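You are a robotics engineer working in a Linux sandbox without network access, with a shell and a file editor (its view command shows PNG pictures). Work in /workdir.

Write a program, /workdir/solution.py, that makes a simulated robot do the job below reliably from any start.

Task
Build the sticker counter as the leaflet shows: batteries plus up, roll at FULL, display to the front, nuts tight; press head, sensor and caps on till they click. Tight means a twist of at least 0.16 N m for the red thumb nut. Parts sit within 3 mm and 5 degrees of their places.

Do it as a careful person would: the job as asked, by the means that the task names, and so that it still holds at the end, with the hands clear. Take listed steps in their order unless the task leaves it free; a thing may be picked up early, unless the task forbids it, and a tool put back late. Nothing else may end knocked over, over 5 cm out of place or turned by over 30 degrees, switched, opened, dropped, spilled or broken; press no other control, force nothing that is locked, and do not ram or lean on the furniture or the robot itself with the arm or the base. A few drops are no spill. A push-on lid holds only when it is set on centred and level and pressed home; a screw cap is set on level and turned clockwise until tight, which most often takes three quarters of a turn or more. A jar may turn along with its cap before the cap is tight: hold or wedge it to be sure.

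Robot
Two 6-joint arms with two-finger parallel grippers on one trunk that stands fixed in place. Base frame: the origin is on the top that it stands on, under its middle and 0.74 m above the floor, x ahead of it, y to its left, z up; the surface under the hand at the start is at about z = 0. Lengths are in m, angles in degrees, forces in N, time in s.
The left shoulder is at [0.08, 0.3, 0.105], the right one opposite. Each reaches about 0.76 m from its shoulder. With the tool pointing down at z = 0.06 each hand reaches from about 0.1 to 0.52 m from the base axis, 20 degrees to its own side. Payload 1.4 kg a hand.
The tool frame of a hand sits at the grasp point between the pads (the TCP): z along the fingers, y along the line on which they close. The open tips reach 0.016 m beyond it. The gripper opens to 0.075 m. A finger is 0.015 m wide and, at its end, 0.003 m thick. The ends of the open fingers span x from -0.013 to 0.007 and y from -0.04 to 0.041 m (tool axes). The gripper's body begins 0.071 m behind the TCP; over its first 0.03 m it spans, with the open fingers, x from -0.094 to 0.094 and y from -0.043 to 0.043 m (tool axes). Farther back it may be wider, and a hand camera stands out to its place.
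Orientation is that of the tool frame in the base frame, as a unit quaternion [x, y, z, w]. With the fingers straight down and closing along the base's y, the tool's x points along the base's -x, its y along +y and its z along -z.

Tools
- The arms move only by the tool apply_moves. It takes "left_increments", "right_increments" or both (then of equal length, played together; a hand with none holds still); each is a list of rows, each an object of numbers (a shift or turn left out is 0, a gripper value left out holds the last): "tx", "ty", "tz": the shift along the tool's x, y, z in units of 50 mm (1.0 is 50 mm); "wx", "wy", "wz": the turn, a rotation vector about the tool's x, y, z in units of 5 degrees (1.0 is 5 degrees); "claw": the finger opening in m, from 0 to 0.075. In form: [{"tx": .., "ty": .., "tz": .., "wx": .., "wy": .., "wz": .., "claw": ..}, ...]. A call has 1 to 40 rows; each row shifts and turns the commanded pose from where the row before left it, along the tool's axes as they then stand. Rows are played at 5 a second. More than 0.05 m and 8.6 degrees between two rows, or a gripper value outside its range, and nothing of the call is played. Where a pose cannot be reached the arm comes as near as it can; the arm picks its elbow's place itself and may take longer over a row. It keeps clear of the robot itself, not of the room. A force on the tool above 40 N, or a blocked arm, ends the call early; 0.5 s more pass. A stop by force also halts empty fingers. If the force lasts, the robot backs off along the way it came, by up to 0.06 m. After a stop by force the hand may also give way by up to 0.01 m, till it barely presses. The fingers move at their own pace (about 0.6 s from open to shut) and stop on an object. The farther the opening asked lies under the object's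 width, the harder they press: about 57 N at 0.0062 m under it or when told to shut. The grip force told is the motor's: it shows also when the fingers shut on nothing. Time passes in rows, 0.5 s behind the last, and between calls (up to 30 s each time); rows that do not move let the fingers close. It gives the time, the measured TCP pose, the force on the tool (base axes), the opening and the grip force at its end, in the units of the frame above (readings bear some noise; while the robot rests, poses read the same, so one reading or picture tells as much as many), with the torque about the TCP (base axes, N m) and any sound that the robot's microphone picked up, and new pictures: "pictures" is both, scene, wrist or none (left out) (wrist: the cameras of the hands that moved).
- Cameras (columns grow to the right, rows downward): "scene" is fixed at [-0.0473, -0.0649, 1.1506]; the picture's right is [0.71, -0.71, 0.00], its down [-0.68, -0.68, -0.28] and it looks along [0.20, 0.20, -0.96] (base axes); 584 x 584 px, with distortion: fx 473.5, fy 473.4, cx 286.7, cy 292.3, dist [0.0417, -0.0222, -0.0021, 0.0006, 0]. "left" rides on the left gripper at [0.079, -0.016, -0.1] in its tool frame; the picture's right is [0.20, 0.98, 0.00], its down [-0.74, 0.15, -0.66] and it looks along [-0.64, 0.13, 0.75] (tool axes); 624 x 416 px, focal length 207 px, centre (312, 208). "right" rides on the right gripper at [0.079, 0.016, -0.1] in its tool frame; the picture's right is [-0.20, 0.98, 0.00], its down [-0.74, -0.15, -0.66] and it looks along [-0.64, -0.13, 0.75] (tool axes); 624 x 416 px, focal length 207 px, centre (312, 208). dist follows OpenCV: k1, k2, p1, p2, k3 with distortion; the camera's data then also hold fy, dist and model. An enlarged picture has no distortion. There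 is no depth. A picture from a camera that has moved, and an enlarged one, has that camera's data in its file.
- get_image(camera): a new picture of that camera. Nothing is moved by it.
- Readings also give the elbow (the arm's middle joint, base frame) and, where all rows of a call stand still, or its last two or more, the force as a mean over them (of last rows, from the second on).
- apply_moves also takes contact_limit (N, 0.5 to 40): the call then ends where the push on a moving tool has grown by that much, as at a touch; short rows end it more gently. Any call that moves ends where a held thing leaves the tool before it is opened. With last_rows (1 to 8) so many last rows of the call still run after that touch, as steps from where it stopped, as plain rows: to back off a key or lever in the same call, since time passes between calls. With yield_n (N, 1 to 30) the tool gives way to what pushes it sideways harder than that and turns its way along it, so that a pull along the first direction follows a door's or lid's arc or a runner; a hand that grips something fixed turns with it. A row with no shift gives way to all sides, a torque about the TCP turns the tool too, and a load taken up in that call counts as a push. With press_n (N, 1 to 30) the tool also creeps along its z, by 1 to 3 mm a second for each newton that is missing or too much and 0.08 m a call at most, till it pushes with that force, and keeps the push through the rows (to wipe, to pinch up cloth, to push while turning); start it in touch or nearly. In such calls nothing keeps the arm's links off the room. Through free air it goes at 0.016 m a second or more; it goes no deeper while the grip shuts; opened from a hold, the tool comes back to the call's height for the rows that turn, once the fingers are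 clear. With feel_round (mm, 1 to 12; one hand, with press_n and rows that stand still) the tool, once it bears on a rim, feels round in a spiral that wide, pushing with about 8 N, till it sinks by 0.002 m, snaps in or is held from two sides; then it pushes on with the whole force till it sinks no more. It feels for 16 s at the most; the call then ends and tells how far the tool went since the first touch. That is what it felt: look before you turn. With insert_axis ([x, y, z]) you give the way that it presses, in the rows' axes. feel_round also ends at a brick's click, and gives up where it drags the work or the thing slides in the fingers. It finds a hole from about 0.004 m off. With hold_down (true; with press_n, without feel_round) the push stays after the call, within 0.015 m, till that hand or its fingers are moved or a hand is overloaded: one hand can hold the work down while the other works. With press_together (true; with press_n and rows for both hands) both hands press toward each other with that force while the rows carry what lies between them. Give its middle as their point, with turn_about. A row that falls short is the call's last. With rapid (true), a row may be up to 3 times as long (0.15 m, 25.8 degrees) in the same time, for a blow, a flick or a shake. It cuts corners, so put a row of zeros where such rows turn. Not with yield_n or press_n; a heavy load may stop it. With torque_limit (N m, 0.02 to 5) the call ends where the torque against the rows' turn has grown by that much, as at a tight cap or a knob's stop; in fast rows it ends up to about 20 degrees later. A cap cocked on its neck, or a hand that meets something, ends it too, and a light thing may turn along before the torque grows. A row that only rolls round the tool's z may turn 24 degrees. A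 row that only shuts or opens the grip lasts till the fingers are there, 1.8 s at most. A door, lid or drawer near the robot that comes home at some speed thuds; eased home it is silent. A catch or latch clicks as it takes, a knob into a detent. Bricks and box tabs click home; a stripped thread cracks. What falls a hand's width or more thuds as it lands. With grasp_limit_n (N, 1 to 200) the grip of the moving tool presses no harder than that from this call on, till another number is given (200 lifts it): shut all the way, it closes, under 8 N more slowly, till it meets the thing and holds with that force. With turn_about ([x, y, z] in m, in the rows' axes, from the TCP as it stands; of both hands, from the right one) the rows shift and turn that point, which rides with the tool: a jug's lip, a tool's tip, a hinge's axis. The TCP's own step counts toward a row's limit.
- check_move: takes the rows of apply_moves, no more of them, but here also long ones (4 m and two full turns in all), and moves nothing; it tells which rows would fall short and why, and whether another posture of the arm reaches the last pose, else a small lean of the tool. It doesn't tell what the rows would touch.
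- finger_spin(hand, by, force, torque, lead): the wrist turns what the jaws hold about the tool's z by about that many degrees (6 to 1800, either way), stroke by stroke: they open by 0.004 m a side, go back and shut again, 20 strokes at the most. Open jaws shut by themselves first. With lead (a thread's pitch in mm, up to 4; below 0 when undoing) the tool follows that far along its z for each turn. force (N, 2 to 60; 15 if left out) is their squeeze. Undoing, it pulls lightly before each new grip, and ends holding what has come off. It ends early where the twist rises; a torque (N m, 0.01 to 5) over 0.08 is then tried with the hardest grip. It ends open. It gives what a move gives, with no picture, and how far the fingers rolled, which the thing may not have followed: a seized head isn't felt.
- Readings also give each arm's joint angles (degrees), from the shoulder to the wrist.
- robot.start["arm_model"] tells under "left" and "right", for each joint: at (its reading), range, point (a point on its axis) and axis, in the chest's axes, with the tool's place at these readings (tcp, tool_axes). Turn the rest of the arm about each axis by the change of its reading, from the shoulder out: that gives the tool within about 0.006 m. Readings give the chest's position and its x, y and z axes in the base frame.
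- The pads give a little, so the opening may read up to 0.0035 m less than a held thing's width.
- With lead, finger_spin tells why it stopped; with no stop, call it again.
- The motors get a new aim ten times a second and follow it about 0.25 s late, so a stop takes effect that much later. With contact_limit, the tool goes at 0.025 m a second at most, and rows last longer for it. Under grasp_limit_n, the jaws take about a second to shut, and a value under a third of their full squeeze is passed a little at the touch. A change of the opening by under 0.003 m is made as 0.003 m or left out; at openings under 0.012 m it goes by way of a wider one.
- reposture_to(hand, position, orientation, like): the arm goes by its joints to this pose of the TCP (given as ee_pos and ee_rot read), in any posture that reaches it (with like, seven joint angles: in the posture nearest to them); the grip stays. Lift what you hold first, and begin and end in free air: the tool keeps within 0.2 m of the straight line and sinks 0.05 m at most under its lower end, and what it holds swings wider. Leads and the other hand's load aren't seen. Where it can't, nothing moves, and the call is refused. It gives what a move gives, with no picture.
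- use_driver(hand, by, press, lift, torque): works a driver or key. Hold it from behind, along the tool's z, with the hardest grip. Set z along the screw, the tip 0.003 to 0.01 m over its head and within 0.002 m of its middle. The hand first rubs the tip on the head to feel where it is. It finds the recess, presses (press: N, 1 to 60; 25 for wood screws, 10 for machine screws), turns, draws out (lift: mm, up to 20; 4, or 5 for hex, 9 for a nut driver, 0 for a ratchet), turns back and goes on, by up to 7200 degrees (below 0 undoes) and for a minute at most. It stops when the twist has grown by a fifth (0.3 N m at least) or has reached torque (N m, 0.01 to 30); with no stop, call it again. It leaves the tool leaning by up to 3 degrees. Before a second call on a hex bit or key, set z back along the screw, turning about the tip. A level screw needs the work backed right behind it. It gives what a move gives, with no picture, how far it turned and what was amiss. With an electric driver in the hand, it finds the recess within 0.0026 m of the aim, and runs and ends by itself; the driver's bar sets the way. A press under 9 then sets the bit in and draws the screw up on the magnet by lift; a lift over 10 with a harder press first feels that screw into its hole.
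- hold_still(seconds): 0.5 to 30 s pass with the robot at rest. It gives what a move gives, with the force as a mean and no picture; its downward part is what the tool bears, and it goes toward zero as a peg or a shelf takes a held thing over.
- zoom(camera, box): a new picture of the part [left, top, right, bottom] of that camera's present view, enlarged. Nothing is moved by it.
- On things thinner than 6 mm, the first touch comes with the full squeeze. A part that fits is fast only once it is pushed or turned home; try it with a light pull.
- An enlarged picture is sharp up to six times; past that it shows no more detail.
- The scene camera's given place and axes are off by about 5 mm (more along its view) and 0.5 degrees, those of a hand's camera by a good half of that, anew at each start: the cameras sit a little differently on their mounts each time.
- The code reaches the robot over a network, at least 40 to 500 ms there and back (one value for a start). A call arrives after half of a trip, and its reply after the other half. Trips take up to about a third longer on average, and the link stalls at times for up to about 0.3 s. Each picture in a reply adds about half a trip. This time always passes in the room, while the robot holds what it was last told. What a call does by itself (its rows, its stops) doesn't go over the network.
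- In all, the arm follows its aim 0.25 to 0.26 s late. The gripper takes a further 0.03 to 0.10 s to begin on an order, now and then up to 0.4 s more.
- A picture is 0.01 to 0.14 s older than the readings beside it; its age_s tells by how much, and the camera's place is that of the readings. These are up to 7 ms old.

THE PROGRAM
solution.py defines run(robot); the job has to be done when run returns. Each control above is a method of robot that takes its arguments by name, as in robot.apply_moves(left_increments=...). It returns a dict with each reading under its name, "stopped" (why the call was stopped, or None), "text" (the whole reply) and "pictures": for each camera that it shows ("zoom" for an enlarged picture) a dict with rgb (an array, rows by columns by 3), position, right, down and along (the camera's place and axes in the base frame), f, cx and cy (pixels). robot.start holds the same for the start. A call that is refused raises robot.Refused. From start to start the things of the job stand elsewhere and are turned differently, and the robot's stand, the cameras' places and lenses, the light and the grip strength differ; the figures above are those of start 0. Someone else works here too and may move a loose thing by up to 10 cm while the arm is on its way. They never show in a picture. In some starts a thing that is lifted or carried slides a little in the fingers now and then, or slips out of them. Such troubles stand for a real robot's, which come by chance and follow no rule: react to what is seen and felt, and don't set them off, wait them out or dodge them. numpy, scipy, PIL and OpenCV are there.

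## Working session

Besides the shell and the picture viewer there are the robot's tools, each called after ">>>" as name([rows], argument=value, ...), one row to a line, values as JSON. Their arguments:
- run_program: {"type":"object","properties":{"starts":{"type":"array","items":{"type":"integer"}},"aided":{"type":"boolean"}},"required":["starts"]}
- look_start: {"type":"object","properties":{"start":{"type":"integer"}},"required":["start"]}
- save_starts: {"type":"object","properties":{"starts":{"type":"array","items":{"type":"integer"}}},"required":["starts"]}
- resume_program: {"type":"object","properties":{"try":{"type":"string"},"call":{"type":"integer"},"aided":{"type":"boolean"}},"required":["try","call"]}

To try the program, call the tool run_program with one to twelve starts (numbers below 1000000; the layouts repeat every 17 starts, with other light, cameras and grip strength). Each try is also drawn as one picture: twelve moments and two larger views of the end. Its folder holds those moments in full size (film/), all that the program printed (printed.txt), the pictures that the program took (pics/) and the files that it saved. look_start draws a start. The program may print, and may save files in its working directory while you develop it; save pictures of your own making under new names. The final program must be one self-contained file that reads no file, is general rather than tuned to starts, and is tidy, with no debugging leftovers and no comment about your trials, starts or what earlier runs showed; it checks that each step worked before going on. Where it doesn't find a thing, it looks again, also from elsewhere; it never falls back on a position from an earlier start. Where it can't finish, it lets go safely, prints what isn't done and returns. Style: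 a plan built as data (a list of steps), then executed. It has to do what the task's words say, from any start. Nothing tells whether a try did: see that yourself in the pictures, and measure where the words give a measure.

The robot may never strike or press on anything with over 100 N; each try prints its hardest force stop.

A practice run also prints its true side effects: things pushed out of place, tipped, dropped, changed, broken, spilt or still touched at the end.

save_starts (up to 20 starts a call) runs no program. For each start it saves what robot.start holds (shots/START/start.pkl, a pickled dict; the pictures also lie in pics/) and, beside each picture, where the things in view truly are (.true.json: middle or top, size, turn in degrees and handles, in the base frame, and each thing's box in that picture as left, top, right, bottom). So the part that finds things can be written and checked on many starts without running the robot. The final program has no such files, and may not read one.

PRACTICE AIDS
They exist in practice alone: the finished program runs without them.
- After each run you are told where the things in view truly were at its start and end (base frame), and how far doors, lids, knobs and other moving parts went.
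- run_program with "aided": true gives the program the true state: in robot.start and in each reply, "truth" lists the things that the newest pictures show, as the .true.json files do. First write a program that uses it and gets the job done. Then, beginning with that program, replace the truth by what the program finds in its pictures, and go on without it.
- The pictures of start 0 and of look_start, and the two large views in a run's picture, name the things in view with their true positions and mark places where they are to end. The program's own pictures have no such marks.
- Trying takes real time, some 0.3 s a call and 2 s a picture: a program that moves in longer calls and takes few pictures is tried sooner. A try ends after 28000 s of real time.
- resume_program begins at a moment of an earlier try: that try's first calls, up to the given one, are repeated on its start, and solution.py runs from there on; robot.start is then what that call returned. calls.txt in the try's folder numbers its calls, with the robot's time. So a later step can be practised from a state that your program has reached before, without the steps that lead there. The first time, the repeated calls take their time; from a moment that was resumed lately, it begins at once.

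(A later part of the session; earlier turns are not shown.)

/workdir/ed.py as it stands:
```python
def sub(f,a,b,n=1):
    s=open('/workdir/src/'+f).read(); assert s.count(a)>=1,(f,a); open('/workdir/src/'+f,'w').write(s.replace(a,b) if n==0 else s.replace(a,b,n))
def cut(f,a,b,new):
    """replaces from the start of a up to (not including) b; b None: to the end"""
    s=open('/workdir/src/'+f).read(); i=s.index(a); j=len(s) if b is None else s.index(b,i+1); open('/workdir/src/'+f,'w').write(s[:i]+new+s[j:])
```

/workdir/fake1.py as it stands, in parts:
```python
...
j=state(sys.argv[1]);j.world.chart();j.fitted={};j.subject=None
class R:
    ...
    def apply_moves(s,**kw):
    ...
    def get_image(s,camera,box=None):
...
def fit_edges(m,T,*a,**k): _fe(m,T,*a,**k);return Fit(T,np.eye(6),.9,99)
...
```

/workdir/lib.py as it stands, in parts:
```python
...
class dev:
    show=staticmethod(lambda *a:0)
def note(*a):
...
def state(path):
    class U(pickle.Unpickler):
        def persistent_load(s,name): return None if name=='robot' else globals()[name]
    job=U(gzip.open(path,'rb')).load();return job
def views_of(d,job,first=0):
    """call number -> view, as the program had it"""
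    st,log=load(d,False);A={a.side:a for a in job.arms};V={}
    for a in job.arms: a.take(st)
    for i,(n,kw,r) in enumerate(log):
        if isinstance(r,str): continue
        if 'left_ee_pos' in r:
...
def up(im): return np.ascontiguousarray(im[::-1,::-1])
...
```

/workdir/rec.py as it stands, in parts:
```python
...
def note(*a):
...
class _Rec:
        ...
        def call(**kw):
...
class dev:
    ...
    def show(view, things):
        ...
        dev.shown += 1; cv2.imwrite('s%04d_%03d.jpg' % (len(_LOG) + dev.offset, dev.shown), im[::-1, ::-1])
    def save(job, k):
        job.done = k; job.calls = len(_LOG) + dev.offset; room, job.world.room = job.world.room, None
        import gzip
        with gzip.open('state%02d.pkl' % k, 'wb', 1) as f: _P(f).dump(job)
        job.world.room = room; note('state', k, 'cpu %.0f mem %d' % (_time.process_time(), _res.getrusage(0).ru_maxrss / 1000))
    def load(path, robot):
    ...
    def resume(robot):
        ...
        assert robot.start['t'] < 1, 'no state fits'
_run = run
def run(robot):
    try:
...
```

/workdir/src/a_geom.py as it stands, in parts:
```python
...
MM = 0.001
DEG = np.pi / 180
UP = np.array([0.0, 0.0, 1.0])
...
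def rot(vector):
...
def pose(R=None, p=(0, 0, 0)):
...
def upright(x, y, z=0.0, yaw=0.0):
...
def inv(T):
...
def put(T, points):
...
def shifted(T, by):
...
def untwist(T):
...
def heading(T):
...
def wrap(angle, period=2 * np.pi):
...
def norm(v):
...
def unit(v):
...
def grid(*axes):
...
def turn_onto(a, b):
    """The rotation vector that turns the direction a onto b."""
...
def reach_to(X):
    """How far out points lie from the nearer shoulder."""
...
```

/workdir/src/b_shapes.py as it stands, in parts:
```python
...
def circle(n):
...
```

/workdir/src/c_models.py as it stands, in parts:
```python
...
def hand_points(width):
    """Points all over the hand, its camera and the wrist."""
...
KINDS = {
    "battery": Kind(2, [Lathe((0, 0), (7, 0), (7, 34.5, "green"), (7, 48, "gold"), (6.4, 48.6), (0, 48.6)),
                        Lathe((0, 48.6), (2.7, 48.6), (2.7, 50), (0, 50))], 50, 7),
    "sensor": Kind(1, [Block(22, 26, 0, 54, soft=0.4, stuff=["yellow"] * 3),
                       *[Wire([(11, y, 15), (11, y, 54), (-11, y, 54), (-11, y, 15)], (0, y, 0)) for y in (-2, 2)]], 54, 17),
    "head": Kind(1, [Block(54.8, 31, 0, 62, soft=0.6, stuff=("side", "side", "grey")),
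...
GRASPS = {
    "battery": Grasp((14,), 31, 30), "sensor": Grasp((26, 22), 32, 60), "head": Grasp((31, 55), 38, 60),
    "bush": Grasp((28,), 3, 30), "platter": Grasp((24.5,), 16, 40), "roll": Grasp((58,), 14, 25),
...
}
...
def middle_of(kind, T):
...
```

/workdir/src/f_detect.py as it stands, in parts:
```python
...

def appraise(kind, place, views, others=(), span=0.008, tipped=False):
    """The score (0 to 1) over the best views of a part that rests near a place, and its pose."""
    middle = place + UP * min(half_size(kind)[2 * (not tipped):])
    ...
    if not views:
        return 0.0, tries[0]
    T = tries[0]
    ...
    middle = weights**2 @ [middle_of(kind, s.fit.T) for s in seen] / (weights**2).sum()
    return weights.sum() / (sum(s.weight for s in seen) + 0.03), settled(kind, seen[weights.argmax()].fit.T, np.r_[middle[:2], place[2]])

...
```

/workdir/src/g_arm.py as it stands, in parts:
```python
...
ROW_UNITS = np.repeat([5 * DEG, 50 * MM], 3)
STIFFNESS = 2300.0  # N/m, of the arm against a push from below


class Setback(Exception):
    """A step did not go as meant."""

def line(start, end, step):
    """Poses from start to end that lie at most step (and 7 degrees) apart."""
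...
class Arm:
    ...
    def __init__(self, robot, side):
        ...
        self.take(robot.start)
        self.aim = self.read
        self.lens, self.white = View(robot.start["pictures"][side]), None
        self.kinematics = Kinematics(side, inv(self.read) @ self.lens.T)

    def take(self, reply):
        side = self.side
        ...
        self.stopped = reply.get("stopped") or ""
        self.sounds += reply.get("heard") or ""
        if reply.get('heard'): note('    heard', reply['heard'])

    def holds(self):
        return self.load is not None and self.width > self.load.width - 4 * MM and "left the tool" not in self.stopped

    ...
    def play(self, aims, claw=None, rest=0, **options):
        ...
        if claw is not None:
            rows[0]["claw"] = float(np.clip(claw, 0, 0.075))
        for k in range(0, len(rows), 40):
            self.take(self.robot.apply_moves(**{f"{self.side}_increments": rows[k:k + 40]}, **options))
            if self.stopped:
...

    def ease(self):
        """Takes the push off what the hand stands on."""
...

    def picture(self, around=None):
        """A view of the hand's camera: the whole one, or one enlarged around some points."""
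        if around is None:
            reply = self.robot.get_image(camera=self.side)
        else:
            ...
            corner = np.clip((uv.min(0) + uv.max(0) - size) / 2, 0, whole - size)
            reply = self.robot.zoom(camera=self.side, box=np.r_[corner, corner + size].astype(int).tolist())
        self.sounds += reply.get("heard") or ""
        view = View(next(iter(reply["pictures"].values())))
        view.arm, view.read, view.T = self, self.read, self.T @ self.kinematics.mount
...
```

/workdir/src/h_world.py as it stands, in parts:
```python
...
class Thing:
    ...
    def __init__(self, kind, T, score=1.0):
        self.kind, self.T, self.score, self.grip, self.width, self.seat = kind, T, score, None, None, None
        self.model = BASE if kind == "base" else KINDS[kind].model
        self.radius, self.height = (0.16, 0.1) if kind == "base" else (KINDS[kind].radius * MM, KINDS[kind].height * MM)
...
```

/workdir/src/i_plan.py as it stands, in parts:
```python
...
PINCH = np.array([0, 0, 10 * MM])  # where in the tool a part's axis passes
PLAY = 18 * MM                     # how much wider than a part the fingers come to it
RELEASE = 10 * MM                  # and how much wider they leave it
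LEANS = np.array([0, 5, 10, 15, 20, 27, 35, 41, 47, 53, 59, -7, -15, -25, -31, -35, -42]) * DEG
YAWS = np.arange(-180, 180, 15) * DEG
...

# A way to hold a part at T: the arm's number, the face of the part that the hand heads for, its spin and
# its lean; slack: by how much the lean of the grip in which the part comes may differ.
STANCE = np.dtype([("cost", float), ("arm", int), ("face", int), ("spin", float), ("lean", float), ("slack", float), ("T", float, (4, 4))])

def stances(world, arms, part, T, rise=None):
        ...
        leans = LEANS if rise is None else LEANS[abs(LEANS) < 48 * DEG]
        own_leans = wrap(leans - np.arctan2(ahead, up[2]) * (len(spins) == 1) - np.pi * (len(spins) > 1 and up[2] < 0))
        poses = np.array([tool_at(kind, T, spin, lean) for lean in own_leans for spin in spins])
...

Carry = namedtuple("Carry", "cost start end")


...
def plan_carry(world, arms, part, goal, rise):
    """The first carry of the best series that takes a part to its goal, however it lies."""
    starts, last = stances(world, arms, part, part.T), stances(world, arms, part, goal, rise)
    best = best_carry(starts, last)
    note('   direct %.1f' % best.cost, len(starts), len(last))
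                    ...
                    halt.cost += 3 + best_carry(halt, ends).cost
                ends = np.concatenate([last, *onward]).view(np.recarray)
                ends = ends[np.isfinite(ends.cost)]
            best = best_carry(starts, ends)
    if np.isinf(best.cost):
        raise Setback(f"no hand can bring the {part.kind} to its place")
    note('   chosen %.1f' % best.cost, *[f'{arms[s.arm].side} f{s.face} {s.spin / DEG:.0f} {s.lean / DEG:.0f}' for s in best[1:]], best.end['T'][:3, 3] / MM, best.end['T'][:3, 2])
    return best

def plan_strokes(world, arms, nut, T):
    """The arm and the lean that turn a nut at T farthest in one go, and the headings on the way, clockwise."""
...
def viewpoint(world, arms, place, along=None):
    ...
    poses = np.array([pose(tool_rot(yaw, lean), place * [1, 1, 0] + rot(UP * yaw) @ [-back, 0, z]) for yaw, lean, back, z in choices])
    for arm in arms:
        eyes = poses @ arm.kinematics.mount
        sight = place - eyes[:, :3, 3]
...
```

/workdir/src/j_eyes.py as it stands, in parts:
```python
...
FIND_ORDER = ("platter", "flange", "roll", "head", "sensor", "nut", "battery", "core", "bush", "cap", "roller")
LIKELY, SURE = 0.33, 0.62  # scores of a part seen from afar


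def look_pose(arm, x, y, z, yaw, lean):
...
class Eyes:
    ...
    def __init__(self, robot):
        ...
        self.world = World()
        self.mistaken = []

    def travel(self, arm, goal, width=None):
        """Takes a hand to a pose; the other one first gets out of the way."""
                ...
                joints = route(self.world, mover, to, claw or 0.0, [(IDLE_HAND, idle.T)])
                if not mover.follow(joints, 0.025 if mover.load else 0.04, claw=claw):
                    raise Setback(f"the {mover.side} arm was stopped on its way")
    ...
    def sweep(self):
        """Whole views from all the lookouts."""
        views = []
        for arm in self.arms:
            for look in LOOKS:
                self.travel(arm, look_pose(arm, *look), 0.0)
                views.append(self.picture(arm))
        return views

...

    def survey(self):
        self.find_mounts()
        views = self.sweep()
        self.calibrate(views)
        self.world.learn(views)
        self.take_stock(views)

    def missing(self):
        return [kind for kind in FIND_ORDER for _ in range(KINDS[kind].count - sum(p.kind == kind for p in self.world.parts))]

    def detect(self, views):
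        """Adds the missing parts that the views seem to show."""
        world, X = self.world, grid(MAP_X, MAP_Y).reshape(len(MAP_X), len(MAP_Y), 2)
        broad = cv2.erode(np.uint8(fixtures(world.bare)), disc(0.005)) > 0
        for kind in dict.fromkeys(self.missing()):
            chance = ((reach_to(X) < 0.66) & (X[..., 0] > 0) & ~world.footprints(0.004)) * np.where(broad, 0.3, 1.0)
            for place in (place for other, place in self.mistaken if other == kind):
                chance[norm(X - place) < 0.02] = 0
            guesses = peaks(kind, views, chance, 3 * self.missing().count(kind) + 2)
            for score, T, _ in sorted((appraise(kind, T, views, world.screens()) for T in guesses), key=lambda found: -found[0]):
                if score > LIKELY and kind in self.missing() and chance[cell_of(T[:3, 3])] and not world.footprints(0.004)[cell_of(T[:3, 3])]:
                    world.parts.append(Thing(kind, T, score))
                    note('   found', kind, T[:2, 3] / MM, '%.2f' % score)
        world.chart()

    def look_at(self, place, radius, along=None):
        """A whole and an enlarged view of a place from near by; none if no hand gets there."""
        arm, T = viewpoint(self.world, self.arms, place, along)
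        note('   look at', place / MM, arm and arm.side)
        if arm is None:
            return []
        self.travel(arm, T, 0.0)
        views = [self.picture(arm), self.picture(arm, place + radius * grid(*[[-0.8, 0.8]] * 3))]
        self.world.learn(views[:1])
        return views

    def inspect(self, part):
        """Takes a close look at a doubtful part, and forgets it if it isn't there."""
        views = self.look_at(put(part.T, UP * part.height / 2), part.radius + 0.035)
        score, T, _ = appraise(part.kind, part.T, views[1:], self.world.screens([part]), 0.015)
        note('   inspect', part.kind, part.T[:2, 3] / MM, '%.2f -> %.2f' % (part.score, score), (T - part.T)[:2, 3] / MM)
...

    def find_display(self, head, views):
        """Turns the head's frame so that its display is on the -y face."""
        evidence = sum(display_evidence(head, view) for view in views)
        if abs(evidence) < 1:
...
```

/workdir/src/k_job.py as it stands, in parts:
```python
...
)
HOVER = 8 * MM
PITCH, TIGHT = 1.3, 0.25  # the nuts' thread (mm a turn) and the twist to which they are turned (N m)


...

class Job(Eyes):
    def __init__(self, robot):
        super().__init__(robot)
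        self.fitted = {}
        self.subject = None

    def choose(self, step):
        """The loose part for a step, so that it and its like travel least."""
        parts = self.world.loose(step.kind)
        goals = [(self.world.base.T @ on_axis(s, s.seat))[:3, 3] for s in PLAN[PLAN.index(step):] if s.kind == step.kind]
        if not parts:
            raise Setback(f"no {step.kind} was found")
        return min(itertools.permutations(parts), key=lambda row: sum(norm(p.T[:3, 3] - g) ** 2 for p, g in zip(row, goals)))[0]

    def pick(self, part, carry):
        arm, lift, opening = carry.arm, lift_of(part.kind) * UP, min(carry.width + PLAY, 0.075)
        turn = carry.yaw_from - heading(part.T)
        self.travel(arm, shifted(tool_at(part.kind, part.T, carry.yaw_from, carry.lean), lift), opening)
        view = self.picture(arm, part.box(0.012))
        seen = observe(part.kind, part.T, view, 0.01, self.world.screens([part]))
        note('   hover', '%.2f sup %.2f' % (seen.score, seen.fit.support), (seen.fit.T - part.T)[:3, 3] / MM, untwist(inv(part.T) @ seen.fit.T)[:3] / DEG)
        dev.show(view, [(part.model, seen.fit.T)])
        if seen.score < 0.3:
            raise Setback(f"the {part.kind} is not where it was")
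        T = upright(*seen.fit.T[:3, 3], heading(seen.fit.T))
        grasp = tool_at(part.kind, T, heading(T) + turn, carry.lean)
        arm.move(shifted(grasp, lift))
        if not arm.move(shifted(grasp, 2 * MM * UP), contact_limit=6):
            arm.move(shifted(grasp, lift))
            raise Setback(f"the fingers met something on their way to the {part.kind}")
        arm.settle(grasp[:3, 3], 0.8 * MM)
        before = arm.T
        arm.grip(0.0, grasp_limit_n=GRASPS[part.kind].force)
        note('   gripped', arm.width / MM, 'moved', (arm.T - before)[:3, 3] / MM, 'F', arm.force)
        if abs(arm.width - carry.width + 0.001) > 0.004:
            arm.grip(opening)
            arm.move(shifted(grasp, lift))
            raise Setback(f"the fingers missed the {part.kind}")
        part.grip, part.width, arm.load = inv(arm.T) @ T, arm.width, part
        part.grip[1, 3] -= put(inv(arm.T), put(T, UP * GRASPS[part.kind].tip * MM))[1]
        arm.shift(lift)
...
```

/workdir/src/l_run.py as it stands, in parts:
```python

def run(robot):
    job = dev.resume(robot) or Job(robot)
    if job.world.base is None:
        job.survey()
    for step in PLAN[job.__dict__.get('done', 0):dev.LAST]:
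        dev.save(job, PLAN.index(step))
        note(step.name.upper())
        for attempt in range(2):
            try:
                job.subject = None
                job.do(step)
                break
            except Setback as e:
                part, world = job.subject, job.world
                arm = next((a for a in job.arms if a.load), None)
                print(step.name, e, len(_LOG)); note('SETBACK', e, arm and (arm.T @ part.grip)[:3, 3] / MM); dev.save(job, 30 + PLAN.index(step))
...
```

```bash
cd /workdir && python3 - <<'E'
from ed import *
sub('i_plan.py','''# A way to hold a part at T: the arm's number, the face of the part that the hand heads for, its spin and
# its lean; slack: by how much the lean of the grip in which the part comes may differ.''','''# A way to hold a part at the pose rest: the arm's number, the face of the part that the hand heads for, its spin
# and its lean; slack: by how much the lean of the grip in which the part comes may differ.''')
sub('i_plan.py','("T", float, (4, 4))','("rest", float, (4, 4))')
sub('i_plan.py',"best.end['T'][:3, 3] / MM, best.end['T'][:3, 2]","best.end.rest[:3, 3] / MM, best.end.rest[:3, 2]")
sub('i_plan.py','wrap(leans - np.arctan2(ahead, up[2]) * (len(spins) == 1) - np.pi * (len(spins) > 1 and up[2] < 0))','wrap(leans - np.arctan2(ahead, up[2]))')
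sub('i_plan.py','''Carry = namedtuple("Carry", "cost start end")
''','''def joined(lists):
    return np.concatenate([np.zeros(0, STANCE), *lists]).view(np.recarray)


Carry = namedtuple("Carry", "cost start end")
''')
sub('i_plan.py','''                ends = np.concatenate([last, *onward]).view(np.recarray)
                ends = ends[np.isfinite(ends.cost)]
''','''                ends = joined([last] + [halt[np.isfinite(halt.cost)] for halt in onward])
''')
sub('i_plan.py','''    starts, last = stances(world, arms, part, part.T), stances(world, arms, part, goal, rise)
''','''    ways = [part.T]
    if part.kind in TUBES and not stands(part.T):
        ways.append(part.T @ pose(rot([np.pi, 0, 0]), part.height * UP))
    starts, last = joined(stances(world, arms, part, T) for T in ways), stances(world, arms, part, goal, rise)
''')
sub('i_plan.py','''def plan_strokes(''','''def plan_unload(world, arms, part):
    """The stance in which a held part is best put down."""
    for tipped in (False, True):
        best = best_carry(joined([[part.stance]]), joined(halts(world, arms, part, world.base.T, tipped)))
        if np.isfinite(best.cost):
            return best.end
    raise Setback(f"there is no place to put the {part.kind} down")


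def plan_strokes(''')

# ---- arm
sub('g_arm.py','''        self.aim = self.read
        self.lens''','''        self.aim = self.read
        self.shut, self.way_in = False, None
        self.lens''')
sub('g_arm.py','''    def take(self, reply):''','''    def call(self, control, **arguments):
        try:
            reply = getattr(self.robot, control)(**arguments)
        except self.robot.Refused as refusal:
            raise Setback(f"the robot refused: {refusal}") from None
        self.sounds += reply.get("heard") or ""
        if reply.get('heard'): note('    heard', reply['heard'])
        return reply

    def take(self, reply):''')
sub('g_arm.py','''        self.sounds += reply.get("heard") or ""
        if reply.get('heard'): note('    heard', reply['heard'])

    def holds''','''
    def holds''')
sub('g_arm.py','''        return self.load is not None and self.width > self.load.width - 4 * MM and "left the tool" not in self.stopped''',
'''        return self.load is not None and abs(self.width - self.load.width) < 4 * MM and "left the tool" not in self.stopped''')
sub('g_arm.py','''            rows[0]["claw"] = float(np.clip(claw, 0, 0.075))''','''            rows[0]["claw"], self.shut = float(np.clip(claw, 0, 0.075)), claw <= 0''')
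sub('g_arm.py','self.take(self.robot.apply_moves(**{f"{self.side}_increments": rows[k:k + 40]}, **options))','self.take(self.call("apply_moves", **{f"{self.side}_increments": rows[k:k + 40]}, **options))')
sub('g_arm.py','reply = self.robot.get_image(camera=self.side)','reply = self.call("get_image", camera=self.side)')
sub('g_arm.py','reply = self.robot.zoom(camera=self.side, box','reply = self.call("zoom", camera=self.side, box')
sub('g_arm.py','''        self.sounds += reply.get("heard") or ""
        view = View''','''        view = View''')
sub('g_arm.py','''    def ease(self):''','''    def rub(self, place, radius):
        """Circles round a place, bearing lightly on what the hand stands on, and ends with no push to the side."""
        centre = shifted(self.kinematics.true(self.aim), (place - self.T[:3, 3]) * [1, 1, 0] - 1.5 * MM * UP)
        self.play([self.aim_for(shifted(centre, radius * way)) for way in circle(10)[np.arange(11) % 10]])
        self.shift((self.read - self.aim)[:3, 3] * [1, 1, 0])

    def ease(self):''')
sub('g_arm.py','''    def picture(self, around=None):''','''    def back_out(self):
        """Goes straight up to the height at which the hand came in, letting go of all but its load."""
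        if self.shut and not self.holds():
            width = max(self.width, self.load.width if self.load else 0)
            self.load = None
            self.grip(width + RELEASE)
        way = self.way_in - self.T[:3, 3]
        if norm(way[:2]) < 0.04 and way[2] > 3 * MM:
            self.shift(way[2] * UP, 0.005, contact_limit=15)
            self.recentre()

    def picture(self, around=None):''')
sub('g_arm.py','self.shut, self.way_in = False, None','self.shut, self.way_in = False, self.read[:3, 3]')
sub('g_arm.py','''STIFFNESS = 2300.0  # N/m, of the arm against a push from below
''','''STIFFNESS = 2300.0  # N/m, of the arm against a push from below
PLAY = 18 * MM      # how much wider than a part the fingers come to it
RELEASE = 10 * MM   # and how much wider they leave it
''')
sub('i_plan.py','''PLAY = 18 * MM                     # how much wider than a part the fingers come to it
RELEASE = 10 * MM                  # and how much wider they leave it
''','')
sub('h_world.py','''        self.kind, self.T, self.score, self.grip, self.width, self.seat = kind, T, score, None, None, None
''','''        self.kind, self.T, self.score = kind, T, score
        self.grip = self.stance = self.width = self.seat = None
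''')
sub('f_detect.py','''    """The score (0 to 1) over the best views of a part that rests near a place, and its pose."""''','''    """How well (0 to 1) the best views show a part that rests near a place, in all and by its edges, and its pose."""''')
sub('f_detect.py','        return 0.0, tries[0]','        return Guess(0.0, 0.0, tries[0])')
sub('f_detect.py','''    return weights.sum() / (sum(s.weight for s in seen) + 0.03), settled(kind, seen[weights.argmax()].fit.T, np.r_[middle[:2], place[2]])''',
'''    fit = seen[weights.argmax()].fit
    return Guess(weights.sum() / (sum(s.weight for s in seen) + 0.03), fit.support, settled(kind, fit.T, np.r_[middle[:2], place[2]]))''')
sub('f_detect.py','def appraise(','''Guess = namedtuple("Guess", "score support T")


def appraise(''')

# ---- eyes
sub('j_eyes.py','''LIKELY, SURE = 0.33, 0.62  # scores of a part seen from afar
''','''LIKELY, SURE = 0.33, 0.62  # scores of a part seen from afar
SHELVES = (0.02, 0.036, 0.073)  # where on the base a part can land: on the plate, a platter or a flange
''')
sub('j_eyes.py','''        self.mistaken = []
''','''        self.mistaken = []
        self.upset = False  # whether parts may have fallen over
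''')
sub('j_eyes.py','''                if not mover.follow(''','''                mover.way_in = to[:3, 3]
                if not mover.follow(''')
sub('j_eyes.py','''        """Whole views from all the lookouts."""
        views = []
        for arm in self.arms:
            for look in LOOKS:
                self.travel(arm, look_pose(arm, *look), 0.0)
                views.append(self.picture(arm))
        return views''','''        """Whole views of the empty hands from all the lookouts that are clear."""
        views = []
        for arm, look in itertools.product(self.arms, LOOKS):
            T = look_pose(arm, *look)
            if arm.load is None and hand_clearance(self.world, T, hand_points(0)) > 0.012:
                self.travel(arm, T, 0.0)
                views.append(self.picture(arm))
        return views''')
cut('j_eyes.py','    def survey(self):','    def find_display','''    def survey(self):
        """Measures the arms and finds the base and the parts."""
        self.world = World()
        self.find_mounts()
        views = self.sweep()
        self.calibrate(views)
        self.world.learn(views)
        self.take_stock(views, FIND_ORDER, 10)

    def find_base(self):
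        """Looks all round for a base that has been moved."""
        world, views = self.world, self.sweep()
        guess = guess_base(views)
        fits = [fit_edges(world.assembly(), T, views, spread([0.3, 0.3, 4], [20, 20, 2]), (16, 8, 4, 2, 1))
                for T in (world.base.T, guess, guess @ upright(0, 0, 0, np.pi))]
        fit = max(fits, key=lambda fit: fit.support)
        note('   find base', [round(f.support, 2) for f in fits], fit.T[:3, 3] / MM, heading(fit.T) / DEG)
        if fit.support < 0.3:
            raise Setback("the base was not found")
        world.move_base(fit.T)
        world.learn(views)
        world.chart()

    def missing(self, kinds):
        return [kind for kind in kinds for _ in range(KINDS[kind].count - sum(p.kind == kind for p in self.world.parts))]

    def chance(self, kind, level):
        """A map of how likely a part that is not known yet rests at a level."""
        world = self.world
        chance = (reach_to(MAP) < 0.7) & (MAP[..., 0] > 0) & ~world.footprints(0.003, level + 0.004)
        chance = chance * (world.footprints(0.002, level - 0.002) if level else np.where(grown(~world.broad, 0.005), 1, 0.3))
        for place in (place for other, place in self.mistaken if other == kind):
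            chance[norm(MAP[..., :2] - place[:2]) < 0.02] = 0
        return chance

    def detect(self, kinds, views, newest, place=None):
        """Adds the missing parts that the newest views suggest, or that are near a place, if all the views bear it out."""
        world = self.world
        for kind in dict.fromkeys(self.missing(kinds)):
            guesses = [] if place is None else [appraise(kind, place, newest[-1:], world.screens(), 0.03, self.upset)]
            for level in (0.0, *SHELVES)[:4 if self.upset else 1]:
                chance = self.chance(kind, level)
                for tipped in (False, True)[:1 + (self.upset and kind not in DISCS)] if chance.any() else ():
                    count = 2 if self.upset else 3 * self.missing(kinds).count(kind) + 2
                    guesses += [appraise(kind, spot, views, world.screens(), tipped=tipped)
                                for spot in proposals(kind, newest, chance, count, level, tipped)]
            for guess in sorted(guesses, key=lambda guess: -guess.score):
                middle = middle_of(kind, guess.T)
                taken = any(distance_to(model, put(inv(T), middle)) < 0.002 for model, T in world.screens())
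                if guess.score > LIKELY and kind in self.missing(kinds) and not taken:
                    world.parts.append(Thing(kind, guess.T, guess.score * (0.5 if self.upset else 1)))
                    note('   found', kind, middle / MM, guess.T[:3, 2], '%.2f' % guess.score)
        world.chart()

    def look_at(self, place, radius, along=None):
        """A whole and an enlarged view of a place from near by; none if no hand gets there."""
        arm, T = viewpoint(self.world, self.arms, place, along)
        note('   look at', place / MM, arm and arm.side)
        if arm is None:
            return []
        self.travel(arm, T, 0.0)
        views = [self.picture(arm), self.picture(arm, place + radius * grid(*[[-0.8, 0.8]] * 3))]
        self.world.learn(views[:1])
        return views

    def inspect(self, part):
        """Takes a close look at a doubtful part, and forgets it if it isn't there."""
        middle = middle_of(part.kind, part.T)
        views = self.look_at(middle, max(part.radius, part.height / 3) + 0.035)
        place = np.r_[middle[:2], round(underside(part.kind, part.T), 3)]
        guess = appraise(part.kind, place, views[1:], self.world.screens([part]), 0.015, self.upset)
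        note('   inspect', part.kind, middle / MM, '%.2f -> %.2f sup %.2f' % (part.score, *guess[:2]), (middle_of(part.kind, guess.T) - middle) / MM, guess.T[:3, 2])
        for view in views[1:]: dev.show(view, [(part.model, guess.T)])
        if guess.score > 0.5 or (guess.score > 0.2 and guess.support > 0.5):
            part.T, part.score = guess.T, 1.0
        else:
            self.world.parts.remove(part)
            self.mistaken.append((part.kind, middle))
        return views

    def take_stock(self, views, kinds, looks):
        """Finds the parts of some kinds in the views and, if need be, by so many more looks at what is unexplained or unseen."""
        world, newest, place = self.world, views, None
        untried = (reach_to(MAP) < 0.66) & (reach_to(MAP) > 0.08) & (MAP[..., 0] > 0.02)
        self.mistaken = []
        world.chart()
        while looks >= 0:
            self.detect(kinds, views, newest, place)
            doubtful = [part for part in world.loose() if part.score < SURE]
            for part in doubtful:
                views = views + self.inspect(part)
            if not self.missing(kinds):
                break
            newest, place, looks = views, None, looks - (0.5 if doubtful else 1)
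            if not doubtful and looks >= 0:
                newest = []
                while not newest and untried.any():
                    unseen = (0.1 + (~world.bare & grown(world.bare, 0.025))) * (1.02 - world.seen) ** 2 * np.where(world.broad, 0.1, 1)
                    interest = (cv2.GaussianBlur(0.1 * unseen, (0, 0), 0.015 / CELL)
                                + cv2.GaussianBlur(np.float32(world.unexplained()), (0, 0), 0.005 / CELL) * (0.8 - reach_to(MAP)))
                    place = MAP[np.unravel_index((interest * untried).argmax(), interest.shape)]
                    untried &= norm(MAP - place) > 0.05
                    newest = self.look_at(place + 0.02 * UP, 0.07)
                views = views + newest
        world.chart()
        world.confirm()
        for head in world.loose("head") if "head" in kinds else ():
            self.find_display(head, views)
        return not self.missing(kinds)

    def search(self, kind, hint):
        """Looks for a part that has gone astray: round the place where it was last, then everywhere."""
        self.world.start_afresh()
        views = [view for along in (None, *np.eye(3)[:2]) if hint is not None
                 for view in self.look_at(hint * [1, 1, 0] + 0.02 * UP, 0.11, along)]
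        if not (views and self.take_stock(views, [kind], 1)):
            more = self.sweep()
            self.world.learn(more)
            self.take_stock(views + more, [kind], 10)

''')
sub('j_eyes.py','''        """Turns the head's frame so that its display is on the -y face."""
''','''        """Turns the frame of a standing head so that its display is on the -y face."""
        if not stands(head.T):
            return
''')
sub('i_plan.py','''    for arm in arms:
        eyes = poses''','''    for arm in (arm for arm in arms if arm.load is None):
        eyes = poses''')

# ---- job
cut('k_job.py','class Job(Eyes):',None,'''class Job(Eyes):
    def __init__(self, robot):
        super().__init__(robot)
        self.fitted = {}
        self.subject = None  # the loose or held part of the step at hand

    def choose(self, step):
        """The loose part for a step, so that it and its like travel least."""
        parts = self.world.loose(step.kind)
        goals = [(self.world.base.T @ on_axis(s, s.seat))[:3, 3] for s in PLAN[PLAN.index(step):] if s.kind == step.kind]
        if not parts:
            raise Setback(f"no {step.kind} was found")
        return min(itertools.permutations(parts),
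                   key=lambda row: sum(norm(p.T[:3, 3] - g) ** 2 for p, g in zip(row, goals)) - (row[0].T[2, 3] > 0.012))[0]

    def pick(self, part, stance):
        arm, kind, width = self.arms[stance.arm], part.kind, width_of(part.kind, stance.face)
        part.T, lift = stance.rest, lift_of(kind, stance.rest) * UP
        self.travel(arm, shifted(tool_at(kind, part.T, stance.spin, stance.lean), lift), min(width + PLAY, 0.075))
        view = self.picture(arm, part.box(0.012))
        fit = observe(kind, part.T, view, 0.01, self.world.screens([part])).fit
        note('   hover', '0 sup %.2f' % fit.support, (fit.T - part.T)[:3, 3] / MM, untwist(inv(part.T) @ fit.T)[:3] / DEG)
        dev.show(view, [(part.model, fit.T)])
        if fit.support < 0.25:
            raise Setback(f"the {kind} is not where it was")
        grasp = tool_at(kind, fit.T, stance.spin, stance.lean)
        arm.move(shifted(grasp, lift))
        if not arm.move(shifted(grasp, 2 * MM * UP), contact_limit=6):
            raise Setback(f"the fingers met something on their way to the {kind}")
        arm.settle(grasp[:3, 3], 0.8 * MM)
        arm.grip(0.0, grasp_limit_n=GRASPS[kind].force)
        note('   gripped', arm.width / MM, 'F', arm.force)
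        if abs(arm.width - width + 0.001) > 0.004:
            raise Setback(f"the fingers missed the {kind}")
        part.grip, part.stance, part.width, arm.load = inv(arm.T) @ fit.T, stance, arm.width, part
        part.grip[1, 3] -= middle_of(kind, part.grip)[1]
        arm.shift(lift)
        arm.recentre()

    def measure_load(self, arm, view):
        """Finds how the part sits in the fingers; it may have slid or swung there."""
        part, tool, pinch = arm.load, view.T @ inv(arm.kinematics.mount), pose(None, PINCH)
        A = adjoint(inv(pinch) @ part.grip)
        prior = A.T @ spread([0.4, 1.5, 0.6], [2.5, 0.6, 2]) @ A + unspun(part.kind)
        best = (-1, None)
        for slides in (grid([0], [0, -2, 2], [0, -2, 2]), grid([0], [-8, -5, -2, 2, 5, 8], [-2, 1, 4, 7, 10]),
                       grid([-24, -17, -11, -5, 5, 11, 17, 24], [0], [0, 4])):
            for swing, x, z in slides:
                T = tool @ pinch @ pose(rot([0, swing * DEG, 0]), (x * MM, 0, z * MM)) @ inv(pinch) @ part.grip
                fit = fit_edges(part.model, T, [view], prior, (3, 2, 1), spacing=4)
                best = max(best, (fit.support - 0.002 * norm([swing, x, z]), fit), key=lambda b: b[0])
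            if best[0] > 0.6:
                break
        note('   in hand', 'sup %.2f n %d' % (best[1].support, best[1].count), untwist(inv(pinch) @ inv(tool) @ best[1].T @ inv(part.grip) @ pinch) / np.repeat([DEG, MM], 3), len(slides))
        part.grip = inv(tool) @ best[1].T
        part.T = arm.T @ part.grip

    def put_down(self, arm, stance):
        """Lays or stands the held part on the table."""
        part, kind = arm.load, arm.load.kind
        lift = lift_of(kind, stance.rest) * UP
        self.travel(arm, shifted(tool_at(kind, stance.rest, stance.spin, stance.lean), lift))
        part.T = arm.T @ part.grip
        view = arm.picture(part.box(0.006))
        self.measure_load(arm, view)
        dev.show(view, [(part.model, part.T)])
        askew = turn_onto(part.T[:3, 2], stance.rest[:3, 2])
        if norm(askew) > stance.slack + 2 * DEG:
            arm.move(pose(rot(askew - unit(askew) * stance.slack) @ arm.T[:3, :3], arm.T[:3, 3]))
        for limit in (4, 8):
            arm.shift(-(underside(kind, arm.T @ part.grip) + 8 * MM) * UP, 0.003, contact_limit=limit)
            note('   down at %.1f askew %.0f' % (underside(kind, arm.T @ part.grip) / MM, norm(askew) / DEG))
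            if underside(kind, arm.T @ part.grip) < 8 * MM:
                self.let_go(arm, lift)
                part.T = settled(kind, part.T, middle_of(kind, part.T) * [1, 1, 0])
                return
        self.world.bare &= norm((MAP - part.T[:3, 3])[..., :2]) > 0.04
        raise Setback(f"the place for the {kind} is taken")

    def let_go(self, arm, lift):
        part = arm.load
        arm.ease()
        part.T, part.grip, arm.load = arm.T @ part.grip, None, None
        arm.grip(arm.width + RELEASE)
        arm.shift(lift)
        arm.recentre()

    def sight_base(self, views, held=()):
        """The pose of the base in the measure of the hand that took the views, the first of which is a whole one."""
        world = self.world
        model, others = world.assembly(), [(part.model, part.T) for part in [*world.loose(), *held]]
        for leeway, reaches in ((1, (8, 4, 2)), (3, (20, 12, 6, 3))):
            rough = fit_edges(model, world.base.T, views[:1], spread(leeway, 4 * leeway), reaches, others)
            fit = fit_edges(model, rough.T, views, spread(0.5, 2), (3, 2, 1), others)
            note('   base', 'sup %.2f n %d' % (fit.support, fit.count), untwist(inv(world.base.T) @ fit.T) / np.repeat([DEG, MM], 3))
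            for view in views[1:]: dev.show(view, others[len(others) - len(held):] + [(model, fit.T)])
            if fit.support > 0.35:
                return fit.T
        raise BaseMoved("the base is not where it was")

    def look_down(self, arm):
        """Measures the held part and, in the same view, the base under it."""
        part = arm.load
        part.T = arm.T @ part.grip
        views = [arm.picture(), arm.picture(np.r_[part.box(0.004), [part.T[:3, 3] - 0.035 * UP]])]
        self.measure_load(arm, views[1])
        if not stands(part.T):
            raise Setback(f"the {part.kind} has swung in the fingers")
        return self.sight_base(views, [part])

    def lower(self, arm, step, base):
        """Threads the held part through its gates till it is home or sure to slide there.  Returns the base's pose as last seen."""
        part, gates, misses, jams = arm.load, list(step.gates), 0, 0
        spin = 0 if part.kind in BOXES else heading(inv(base) @ arm.T @ part.grip)
        home = step.seat + 2.5 if step.finish == "set" else step.gates[-1] - 3

        def tool(z):
            return base @ on_axis(step, z, spin) @ inv(part.grip)

        def height():
            return put(inv(base), (arm.T @ part.grip)[:3, 3])[2] / MM

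        def say(what): off = inv(base @ on_axis(step, 0)) @ arm.T @ part.grip; note('   %s %.1f' % (what, height()), off[:2, 3] / MM, 'tilt', off[:2, 2] / DEG, 'F', arm.force, 'w %.1f' % (arm.width / MM))
        while misses < 15 and jams < 4:
            last = len(gates) == 1
            if misses % 5 < 2:
                arm.move(tool(gates[0] + 3))
                if last and not misses + jams:
                    base = self.look_down(arm)
                arm.settle(tool(gates[0] + 2.5)[:3, 3], 0.5 * MM if last else 1.0 * MM)
                say('over')
            else:
                arm.rub(tool(gates[0])[:3, 3], (0.7 * (misses % 5) - 0.1 + 0.12 * (misses // 5)) * MM)
                say('rubbed')
            way = ((step.seat - 6 if last else gates[1] + 3) - height()) * MM * base[:3, 2]
            if arm.shift(way, 0.002, contact_limit=5) and not last:
                gates, misses = gates[1:], 0
                continue
            say('stopped at')
            if home < height() and (misses % 5 in (0, 4) or height() < gates[0] - 1.5):
                base = self.look_down(arm)
                say('seen')
            if home < height() < gates[0] - 1.5:
                arm.press(10, 4)
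                arm.ease()
                say('pushed to')
            if height() <= home or (jams and step.finish == "set" and height() < step.gates[-1] - 5):
                return base
            if height() < gates[0] - 1.5:
                gates = [height(), *[gate for gate in gates[1:] if gate < height() - 4]]
                misses, jams = 0, jams + 1
            else:
                misses += 1
        raise Setback(f"the {part.kind} did not go in")

    def click(self, arm, step):
        """Presses the held part on till it clicks."""
        for force in (28, 28, 30):
            if "snap" not in arm.sounds:
                arm.press(force, 10)
                arm.ease()
        if "snap" not in arm.sounds:
            raise Setback(f"the {step.kind} did not click")

    def height_of(self, step, part, view, base, heights):
        """The height (mm), near one of the heights, at which a view shows a part in a step's place; infinite if it doesn't."""
        others = self.world.screens([part])
        prior = spread([0.3, 0.3, 1], [0.8, 0.8, 3]) + unspun(part.kind)
        fit = max((fit_edges(part.model, base @ on_axis(step, z), [view], prior, (3, 2, 1), others, 4) for z in heights),
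                  key=lambda fit: fit.support)
        note('   placed', 'sup %.2f n %d col %.2f' % (fit.support, fit.count, match(part.kind, fit.T, np.zeros((1, 3)), view, others).score[0]), put(inv(base @ on_axis(step, step.seat)), fit.T[:3, 3]) / MM)
        dev.show(view, [(part.model, fit.T)])
        return put(inv(base), fit.T[:3, 3])[2] / MM if fit.support > (0.33 if part.kind == "nut" else 0.42) else np.inf

    def take_as_fitted(self, step, part, height):
        """Books a part that was seen at a height in a step's place, if that is low enough."""
        if height < (step.gates[0] if step.finish == "tighten" else step.seat + 4):
            self.fitted[step], self.subject = part, None
            part.seat = on_axis(step, height if step.finish == "tighten" else step.seat)
            self.world.move_base(self.world.base.T)
        return step in self.fitted

    def insert(self, step, stance):
        arm, part = self.arms[stance.arm], self.subject
        hover = (step.gates[0] - step.seat) * MM + HOVER
        self.travel(arm, shifted(tool_at(part.kind, stance.rest, stance.spin, stance.lean), hover * UP))
        arm.sounds = ""
        base = self.lower(arm, step, self.look_down(arm))
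        self.world.move_base(base)
        if step.finish == "click":
            self.click(arm, step)
            part.clicked = True
        self.let_go(arm, rise_of(step) * UP)
        near = put(inv(base), part.T[:3, 3])[2] / MM if step.finish == "tighten" else step.seat
        height = self.height_of(step, part, self.picture(arm, part.box(0.012)), base, near + np.array([0, -3, 3]))
        if not self.take_as_fitted(step, part, height):
            raise Setback(f"the {part.kind} is not seen in its place")

    def tighten(self, step):
        """Screws a nut down, stroke by stroke, till the twist stops it twice, and sees that it is at its seat."""
        nut, opening = self.fitted[step], width_of("nut", 0) + RELEASE
        arm, lean, spins = plan_strokes(self.world, self.arms, nut, self.world.base.T @ on_axis(step, step.seat))
        note('   strokes', arm.side, lean / DEG, spins[[0, -1]] / DEG)
        base, middle = self.world.base.T, len(spins) // 2

        def tool(above, spin):
            return tool_at("nut", base @ on_axis(step, step.seat + above), spin, lean)

        self.travel(arm, tool(30, spins[middle]), opening)
        base = self.sight_base([arm.picture(), arm.picture(nut.box(0.03))])
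        arm.move(tool(30, spins[middle]))
        if not arm.move(tool(3, spins[middle]), contact_limit=8):
            raise Setback("the fingers met something on their way to the nut")
        reached, stops = middle, 0
        for _ in range(int(24 * np.pi / np.ptp(spins))):
            arm.play([arm.aim_for(tool(3, spin)) for spin in spins[reached::-1]])
            arm.recentre()
            arm.settle(tool(3, spins[0])[:3, 3], 1.2 * MM)
            arm.grip(0.0, grasp_limit_n=20)
            if abs(arm.width - width_of("nut", 0)) > 4 * MM:
                raise Setback("the fingers missed the nut")
            held = arm.width
            sink = 0.5 + PITCH * (spins[0] - spins) / (2 * np.pi)
            free = arm.play([arm.aim_for(tool(3 - by, spin)) for by, spin in zip(sink[1:], spins[1:])], torque_limit=TIGHT)
            reached = int(abs(wrap(spins - heading(inv(base) @ arm.T) + np.pi)).argmin())
            note('   stroke', reached, 'w %.1f' % (held / MM), (arm.T - tool(3, spins[reached]))[:3, 3] / MM, arm.force)
            arm.grip(opening)
            stops = 0 if free else stops + 1
            if stops == 2:
                break
        arm.play([arm.aim_for(tool(4, spin)) for spin in np.linspace(spins[reached], spins[middle], abs(reached - middle) + 1)])
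        arm.move(tool(30, spins[middle]))
        views = [arm.picture(), self.picture(arm, nut.box(0.03))]
        nut.seat = on_axis(step, step.seat)
        self.world.move_base(base)
        height = self.height_of(step, nut, views[1], self.sight_base(views), step.seat + np.arange(0, 11, 2.5))
        if stops < 2 or height > step.seat + 4:
            raise Setback("the nut is not tight")

    def bring(self, step):
        """Takes a part to its place, by way of the table if one grasp won't do."""
        part = self.subject = self.choose(step)
        for _ in range(5):
            goal = self.world.base.T @ on_axis(step, step.seat)
            carry = plan_carry(self.world, self.arms, part, goal, rise_of(step))
            self.pick(part, carry.start)
            if np.array_equal(carry.end.rest, goal):
                return self.insert(step, carry.end)
            self.put_down(self.arms[carry.end.arm], carry.end)
            if not stands(carry.start.rest):
                views = self.inspect(part)
                if part not in self.world.parts:
                    break
                if part.kind == "head":
                    self.find_display(part, views)
        raise Setback(f"the {part.kind} is not ready to be fitted")

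    def check_place(self, step, part):
        """Looks from two sides whether a part is on the axis of its step, and books it there."""
        for along in self.world.base.T[:3, 1::-1].T:
            views = self.look_at(put(self.world.base.T @ on_axis(step, step.seat), 0.7 * part.height * UP), part.radius + 0.04, along)
            if views:
                base = self.sight_base(views)
                height = self.height_of(step, part, views[1], base, np.arange(step.seat, step.gates[0], 3.5))
                if np.isfinite(height):
                    part.T = self.world.base.T @ on_axis(step, height)
                    self.world.parts.append(part)
                    if step.finish != "click" or part.clicked:
                        self.take_as_fitted(step, part, height)
                    return True
        return False

    def empty_hands(self):
        """Backs both hands out and puts down what they still hold."""
        for arm in self.arms:
            if arm.load:
                arm.load.T = arm.T @ arm.load.grip
            arm.back_out()
        for arm in self.arms:
            if arm.load:
                self.put_down(arm, plan_unload(self.world, self.arms, arm.load))

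    def recover(self, step, setback):
        """Empties the hands and finds out where the base and the step's part are now."""
        world, part = self.world, self.subject
        if isinstance(setback, BaseMoved):
            for arm in self.arms:
                arm.back_out()
            self.find_base()
        was_held = any(arm.holds() for arm in self.arms)
        self.empty_hands()
        if was_held or step in self.fitted:
            return
        self.upset = True
        if part is not None:
            part.grip = None
            world.parts = [other for other in world.parts if other is not part]
            if norm((inv(world.base.T @ on_axis(step, 0)) @ part.T)[:2, 3]) < 0.03 and self.check_place(step, part):
                return
        self.search(step.kind, part and middle_of(part.kind, part.T))

    def do(self, step):
        if step not in self.fitted:
            self.bring(step)
        if step.finish == "tighten":
            self.tighten(step)

    def persist(self, step):
        """Does a step, and after a setback recovers and tries again.  Tells whether it was done."""
        self.subject = setback = None
        for _ in range(TRIES):
            try:
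                if setback:
                    self.recover(step, setback)
                self.do(step)
                return True
            except Setback as error:
                setback = error
                print(f"{step.name}: {setback}")
                dev.setback(self, step, setback)
        return False

    def leave(self):
        """Lets go of everything and takes the hands out of the way."""
        for _ in range(3):
            try:
                self.empty_hands()
                for arm in self.arms:
                    self.travel(arm, look_pose(arm, *PARK), 0.0)
                return
            except Setback as setback:
                print(f"leaving: {setback}")
''')
sub('k_job.py','HOVER = 8 * MM\n','HOVER = 8 * MM\nTRIES = 7\n')
sub('g_arm.py','''def line(start''','''class BaseMoved(Setback):
    """The base is not seen where it stood."""


def line(start''')
sub('h_world.py','''        self.grip = self.stance = self.width = self.seat = None
''','''        self.grip = self.stance = self.width = self.seat = None
        self.clicked = False
''')
sub('c_models.py','"battery": Grasp((14,), 31, 30)','"battery": Grasp((14,), 31, 60)')
open('src/l_run.py','w').write('''

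def run(robot):
    job, steps = Job(robot), list(PLAN)
    for _ in range(3):
        try:
            job.survey()
            break
        except Setback as setback:
            print(f"survey: {setback}")
    while job.world.base is not None and steps and job.persist(steps[0]):
        print(f"{steps.pop(0).name}: done")
    job.leave()
    print("Not done: " + ", ".join(step.name for step in steps) if steps else "The sticker counter is built.")
''')
s=open('rec.py').read()
s=s.replace('''_run = run
''','''    def setback(job, step, e):
        dev.count += 1
        note('SETBACK', e, [(a.T @ a.load.grip)[:3, 3] / MM for a in job.arms if a.load]); job.pending = e
        dev.save(job, PLAN.index(step), 30 + dev.count)
    count = 0; FAULTS = {}
def print(*a):
    note('PRINT', *a)
    if 'done' not in str(a[0]): __builtins__['print'](str(a[0])[:60], len(_LOG) + dev.offset) if isinstance(__builtins__, dict) else __builtins__.print(str(a[0])[:60], len(_LOG) + dev.offset)
def _run(robot):
    job = dev.resume(robot) or Job(robot)
    if job.world.base is None:
        job.survey()
    failed = []
    for step in PLAN[job.__dict__.get('done', 0):dev.LAST]:
        e, job.pending = job.__dict__.get('pending'), None
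        if e:
            try: job.recover(step, e)
            except Setback as e2: note('SETBACK in resumed recovery', e2)
        else: dev.save(job, PLAN.index(step))
        note(step.name.upper())
        if not job.persist(step):
            failed.append(step.name); job.leave()
            if len(failed) > 2: break
        job.pending = None
    job.leave()
    dev.save(job, dev.LAST); print('FAILED', failed) if failed else print('ALL OK')
''')
s=s.replace("def save(job, k):","def save(job, k, name=None):").replace("'state%02d.pkl' % k","'state%02d.pkl' % (name or k)").replace("note('state', k,","note('state', name or k,")
open('rec.py','w').write(s)
E
cat fake1.py; ./mk.sh
```

```text
# a blind stand-in robot: moves as told, shows grey pictures; for catching plain errors
from lib import *
import sys
j=state(sys.argv[1]);j.world.chart();j.fitted={};j.subject=None
class R:
    class Refused(Exception): pass
    def __init__(s): s.T={a.side:a.read.copy() for a in j.arms};s.w={'left':0,'right':0};s.n=0
    def reply(s,stopped=None):
        r=dict(stopped=stopped,heard='snap')
        for k,T in s.T.items(): r.update({k+'_ee_pos':T[:3,3].tolist(),k+'_ee_rot':Rotation.from_matrix(T[:3,:3]).as_quat(),k+'_width':s.w[k],k+'_ft_force':[0,0,0]})
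        return r
    def apply_moves(s,**kw):
        s.n+=1;k='left' if 'left_increments' in kw else 'right';assert 1<=len(kw[k+'_increments'])<=40
        for row in kw[k+'_increments']:
            x=np.array([row[n] for n in ROW_NAMES])*ROW_UNITS;assert norm(x[:3])<8.6*DEG and norm(x[3:])<.05,x;s.T[k]=s.T[k]@twist(x)
            if 'claw' in row: s.w[k]=row['claw'] or ('grasp_limit_n' in kw)*(s.w[k]-(PLAY if j.subject.seat is None else RELEASE))
        return s.reply('torque' if 'torque_limit' in kw and j.subject.seat[2,3]<.0856 else None)
    def get_image(s,camera,box=None):
        a=[a for a in j.arms if a.side==camera][0];C=s.T[camera]@a.kinematics.told_mount
        return dict(pictures={camera:dict(rgb=np.random.randint(120,124,(416,624,3)),right=C[:3,0],down=C[:3,1],along=C[:3,2],position=C[:3,3],f=207,cx=312,cy=208)})
    zoom=get_image
r=R()
for a in j.arms: a.robot=r;a.sounds='';a.white=np.log([126.]*3)
_fe=fit_edges
def fit_edges(m,T,*a,**k): _fe(m,T,*a,**k);return Fit(T,np.eye(6),.9,99)
_ob=observe
def observe(*a): return _ob(*a)._replace(score=.9,fit=Fit(a[1],0,.9,99))
import lib;lib.observe=observe;lib.fit_edges=fit_edges
for step in PLAN[j.done:]:
    note(step.name);j.do(step)
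j.park();print(r.n)
```

```bash
cd /workdir && python3 - <<'E'
from ed import *
sub('j_eyes.py','''                views = views + newest
''','''                views, looks = views + newest, looks if newest else -1
''')
sub('j_eyes.py','''            more = self.sweep()
''','''            more, self.upset = self.sweep(), True
''')
sub('k_job.py','''        self.upset = True
        if part is not None:
            part.grip = None
''','''        if part is not None:
            self.upset, part.grip = self.upset or part.grip is not None, None
''')
s=open('lib.py').read()
s=s.replace("    show=staticmethod(lambda *a:0)","    show=staticmethod(lambda *a:0);setback=staticmethod(lambda *a:0)")
s=s.replace("job=U(gzip.open(path,'rb')).load();return job","""job=U(gzip.open(path,'rb')).load()
    for k,v in dict(upset=False,subject=None).items(): job.__dict__.setdefault(k,v)
    for k in ('broad','top'): job.world.__dict__.setdefault(k,None)
    job.world.__dict__.setdefault('empty',job.world.bare.copy())
    for a in job.arms: a.__dict__.setdefault('shut',False);a.__dict__.setdefault('way_in',a.read[:3,3])
    for p in job.world.parts: p.clicked=False;p.model=KINDS[p.kind].model
    return job""")
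open('lib.py','w').write(s)
s=open('fake1.py').read()
s=s.replace("(PLAY if j.subject.seat is None else RELEASE)","(PLAY if j.subject else RELEASE)").replace("s.reply('torque' if 'torque_limit' in kw and j.subject.seat[2,3]<.0856 else None)","s.reply('torque' if 'torque_limit' in kw and s.n%3 else None)")
s=s.replace("note(step.name);j.do(step)\nj.park()","note(step.name);assert j.persist(step)\nj.leave()")
open('fake1.py','w').write(s)
E
time python3 fake1.py runs/017_start18/state00.pkl > v/f.txt 2>&1; grep -v "route\|settled\|in hand\|base\|over\|placed\|stroke \|stopped at\|press_n\|torque" v/f.txt | cut -c1-150| head -70; tail -5 v/f.txt
```

```text
battery 1
Traceback (most recent call last):
  File "/workdir/fake1.py", line 30, in <module>
    note(step.name);assert j.persist(step)
                           ~~~~~~~~~^^^^^^
  File "/workdir/src/k_job.py", line 347, in persist
    self.do(step)
    ~~~~~~~^^^^^^
  File "/workdir/src/k_job.py", line 336, in do
    self.bring(step)
    ~~~~~~~~~~^^^^^^
  File "/workdir/src/k_job.py", line 278, in bring
    carry = plan_carry(self.world, self.arms, part, goal, rise_of(step))
                                                          ~~~~~~~^^^^^^
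  File "/workdir/src/k_job.py", line 31, in rise_of
    return max((step.gates[0] - step.seat) * MM + HOVER, lift_of(step.kind))
                                                         ~~~~~~~^^^^^^^^^^^
TypeError: lift_of() missing 1 required positional argument: 'T'
                                                          ~~~~~~~^^^^^^
  File "/workdir/src/k_job.py", line 31, in rise_of
    return max((step.gates[0] - step.seat) * MM + HOVER, lift_of(step.kind))
                                                         ~~~~~~~^^^^^^^^^^^
TypeError: lift_of() missing 1 required positional argument: 'T'
real	0m3.059s
user	0m2.012s
sys	0m0.283s
```

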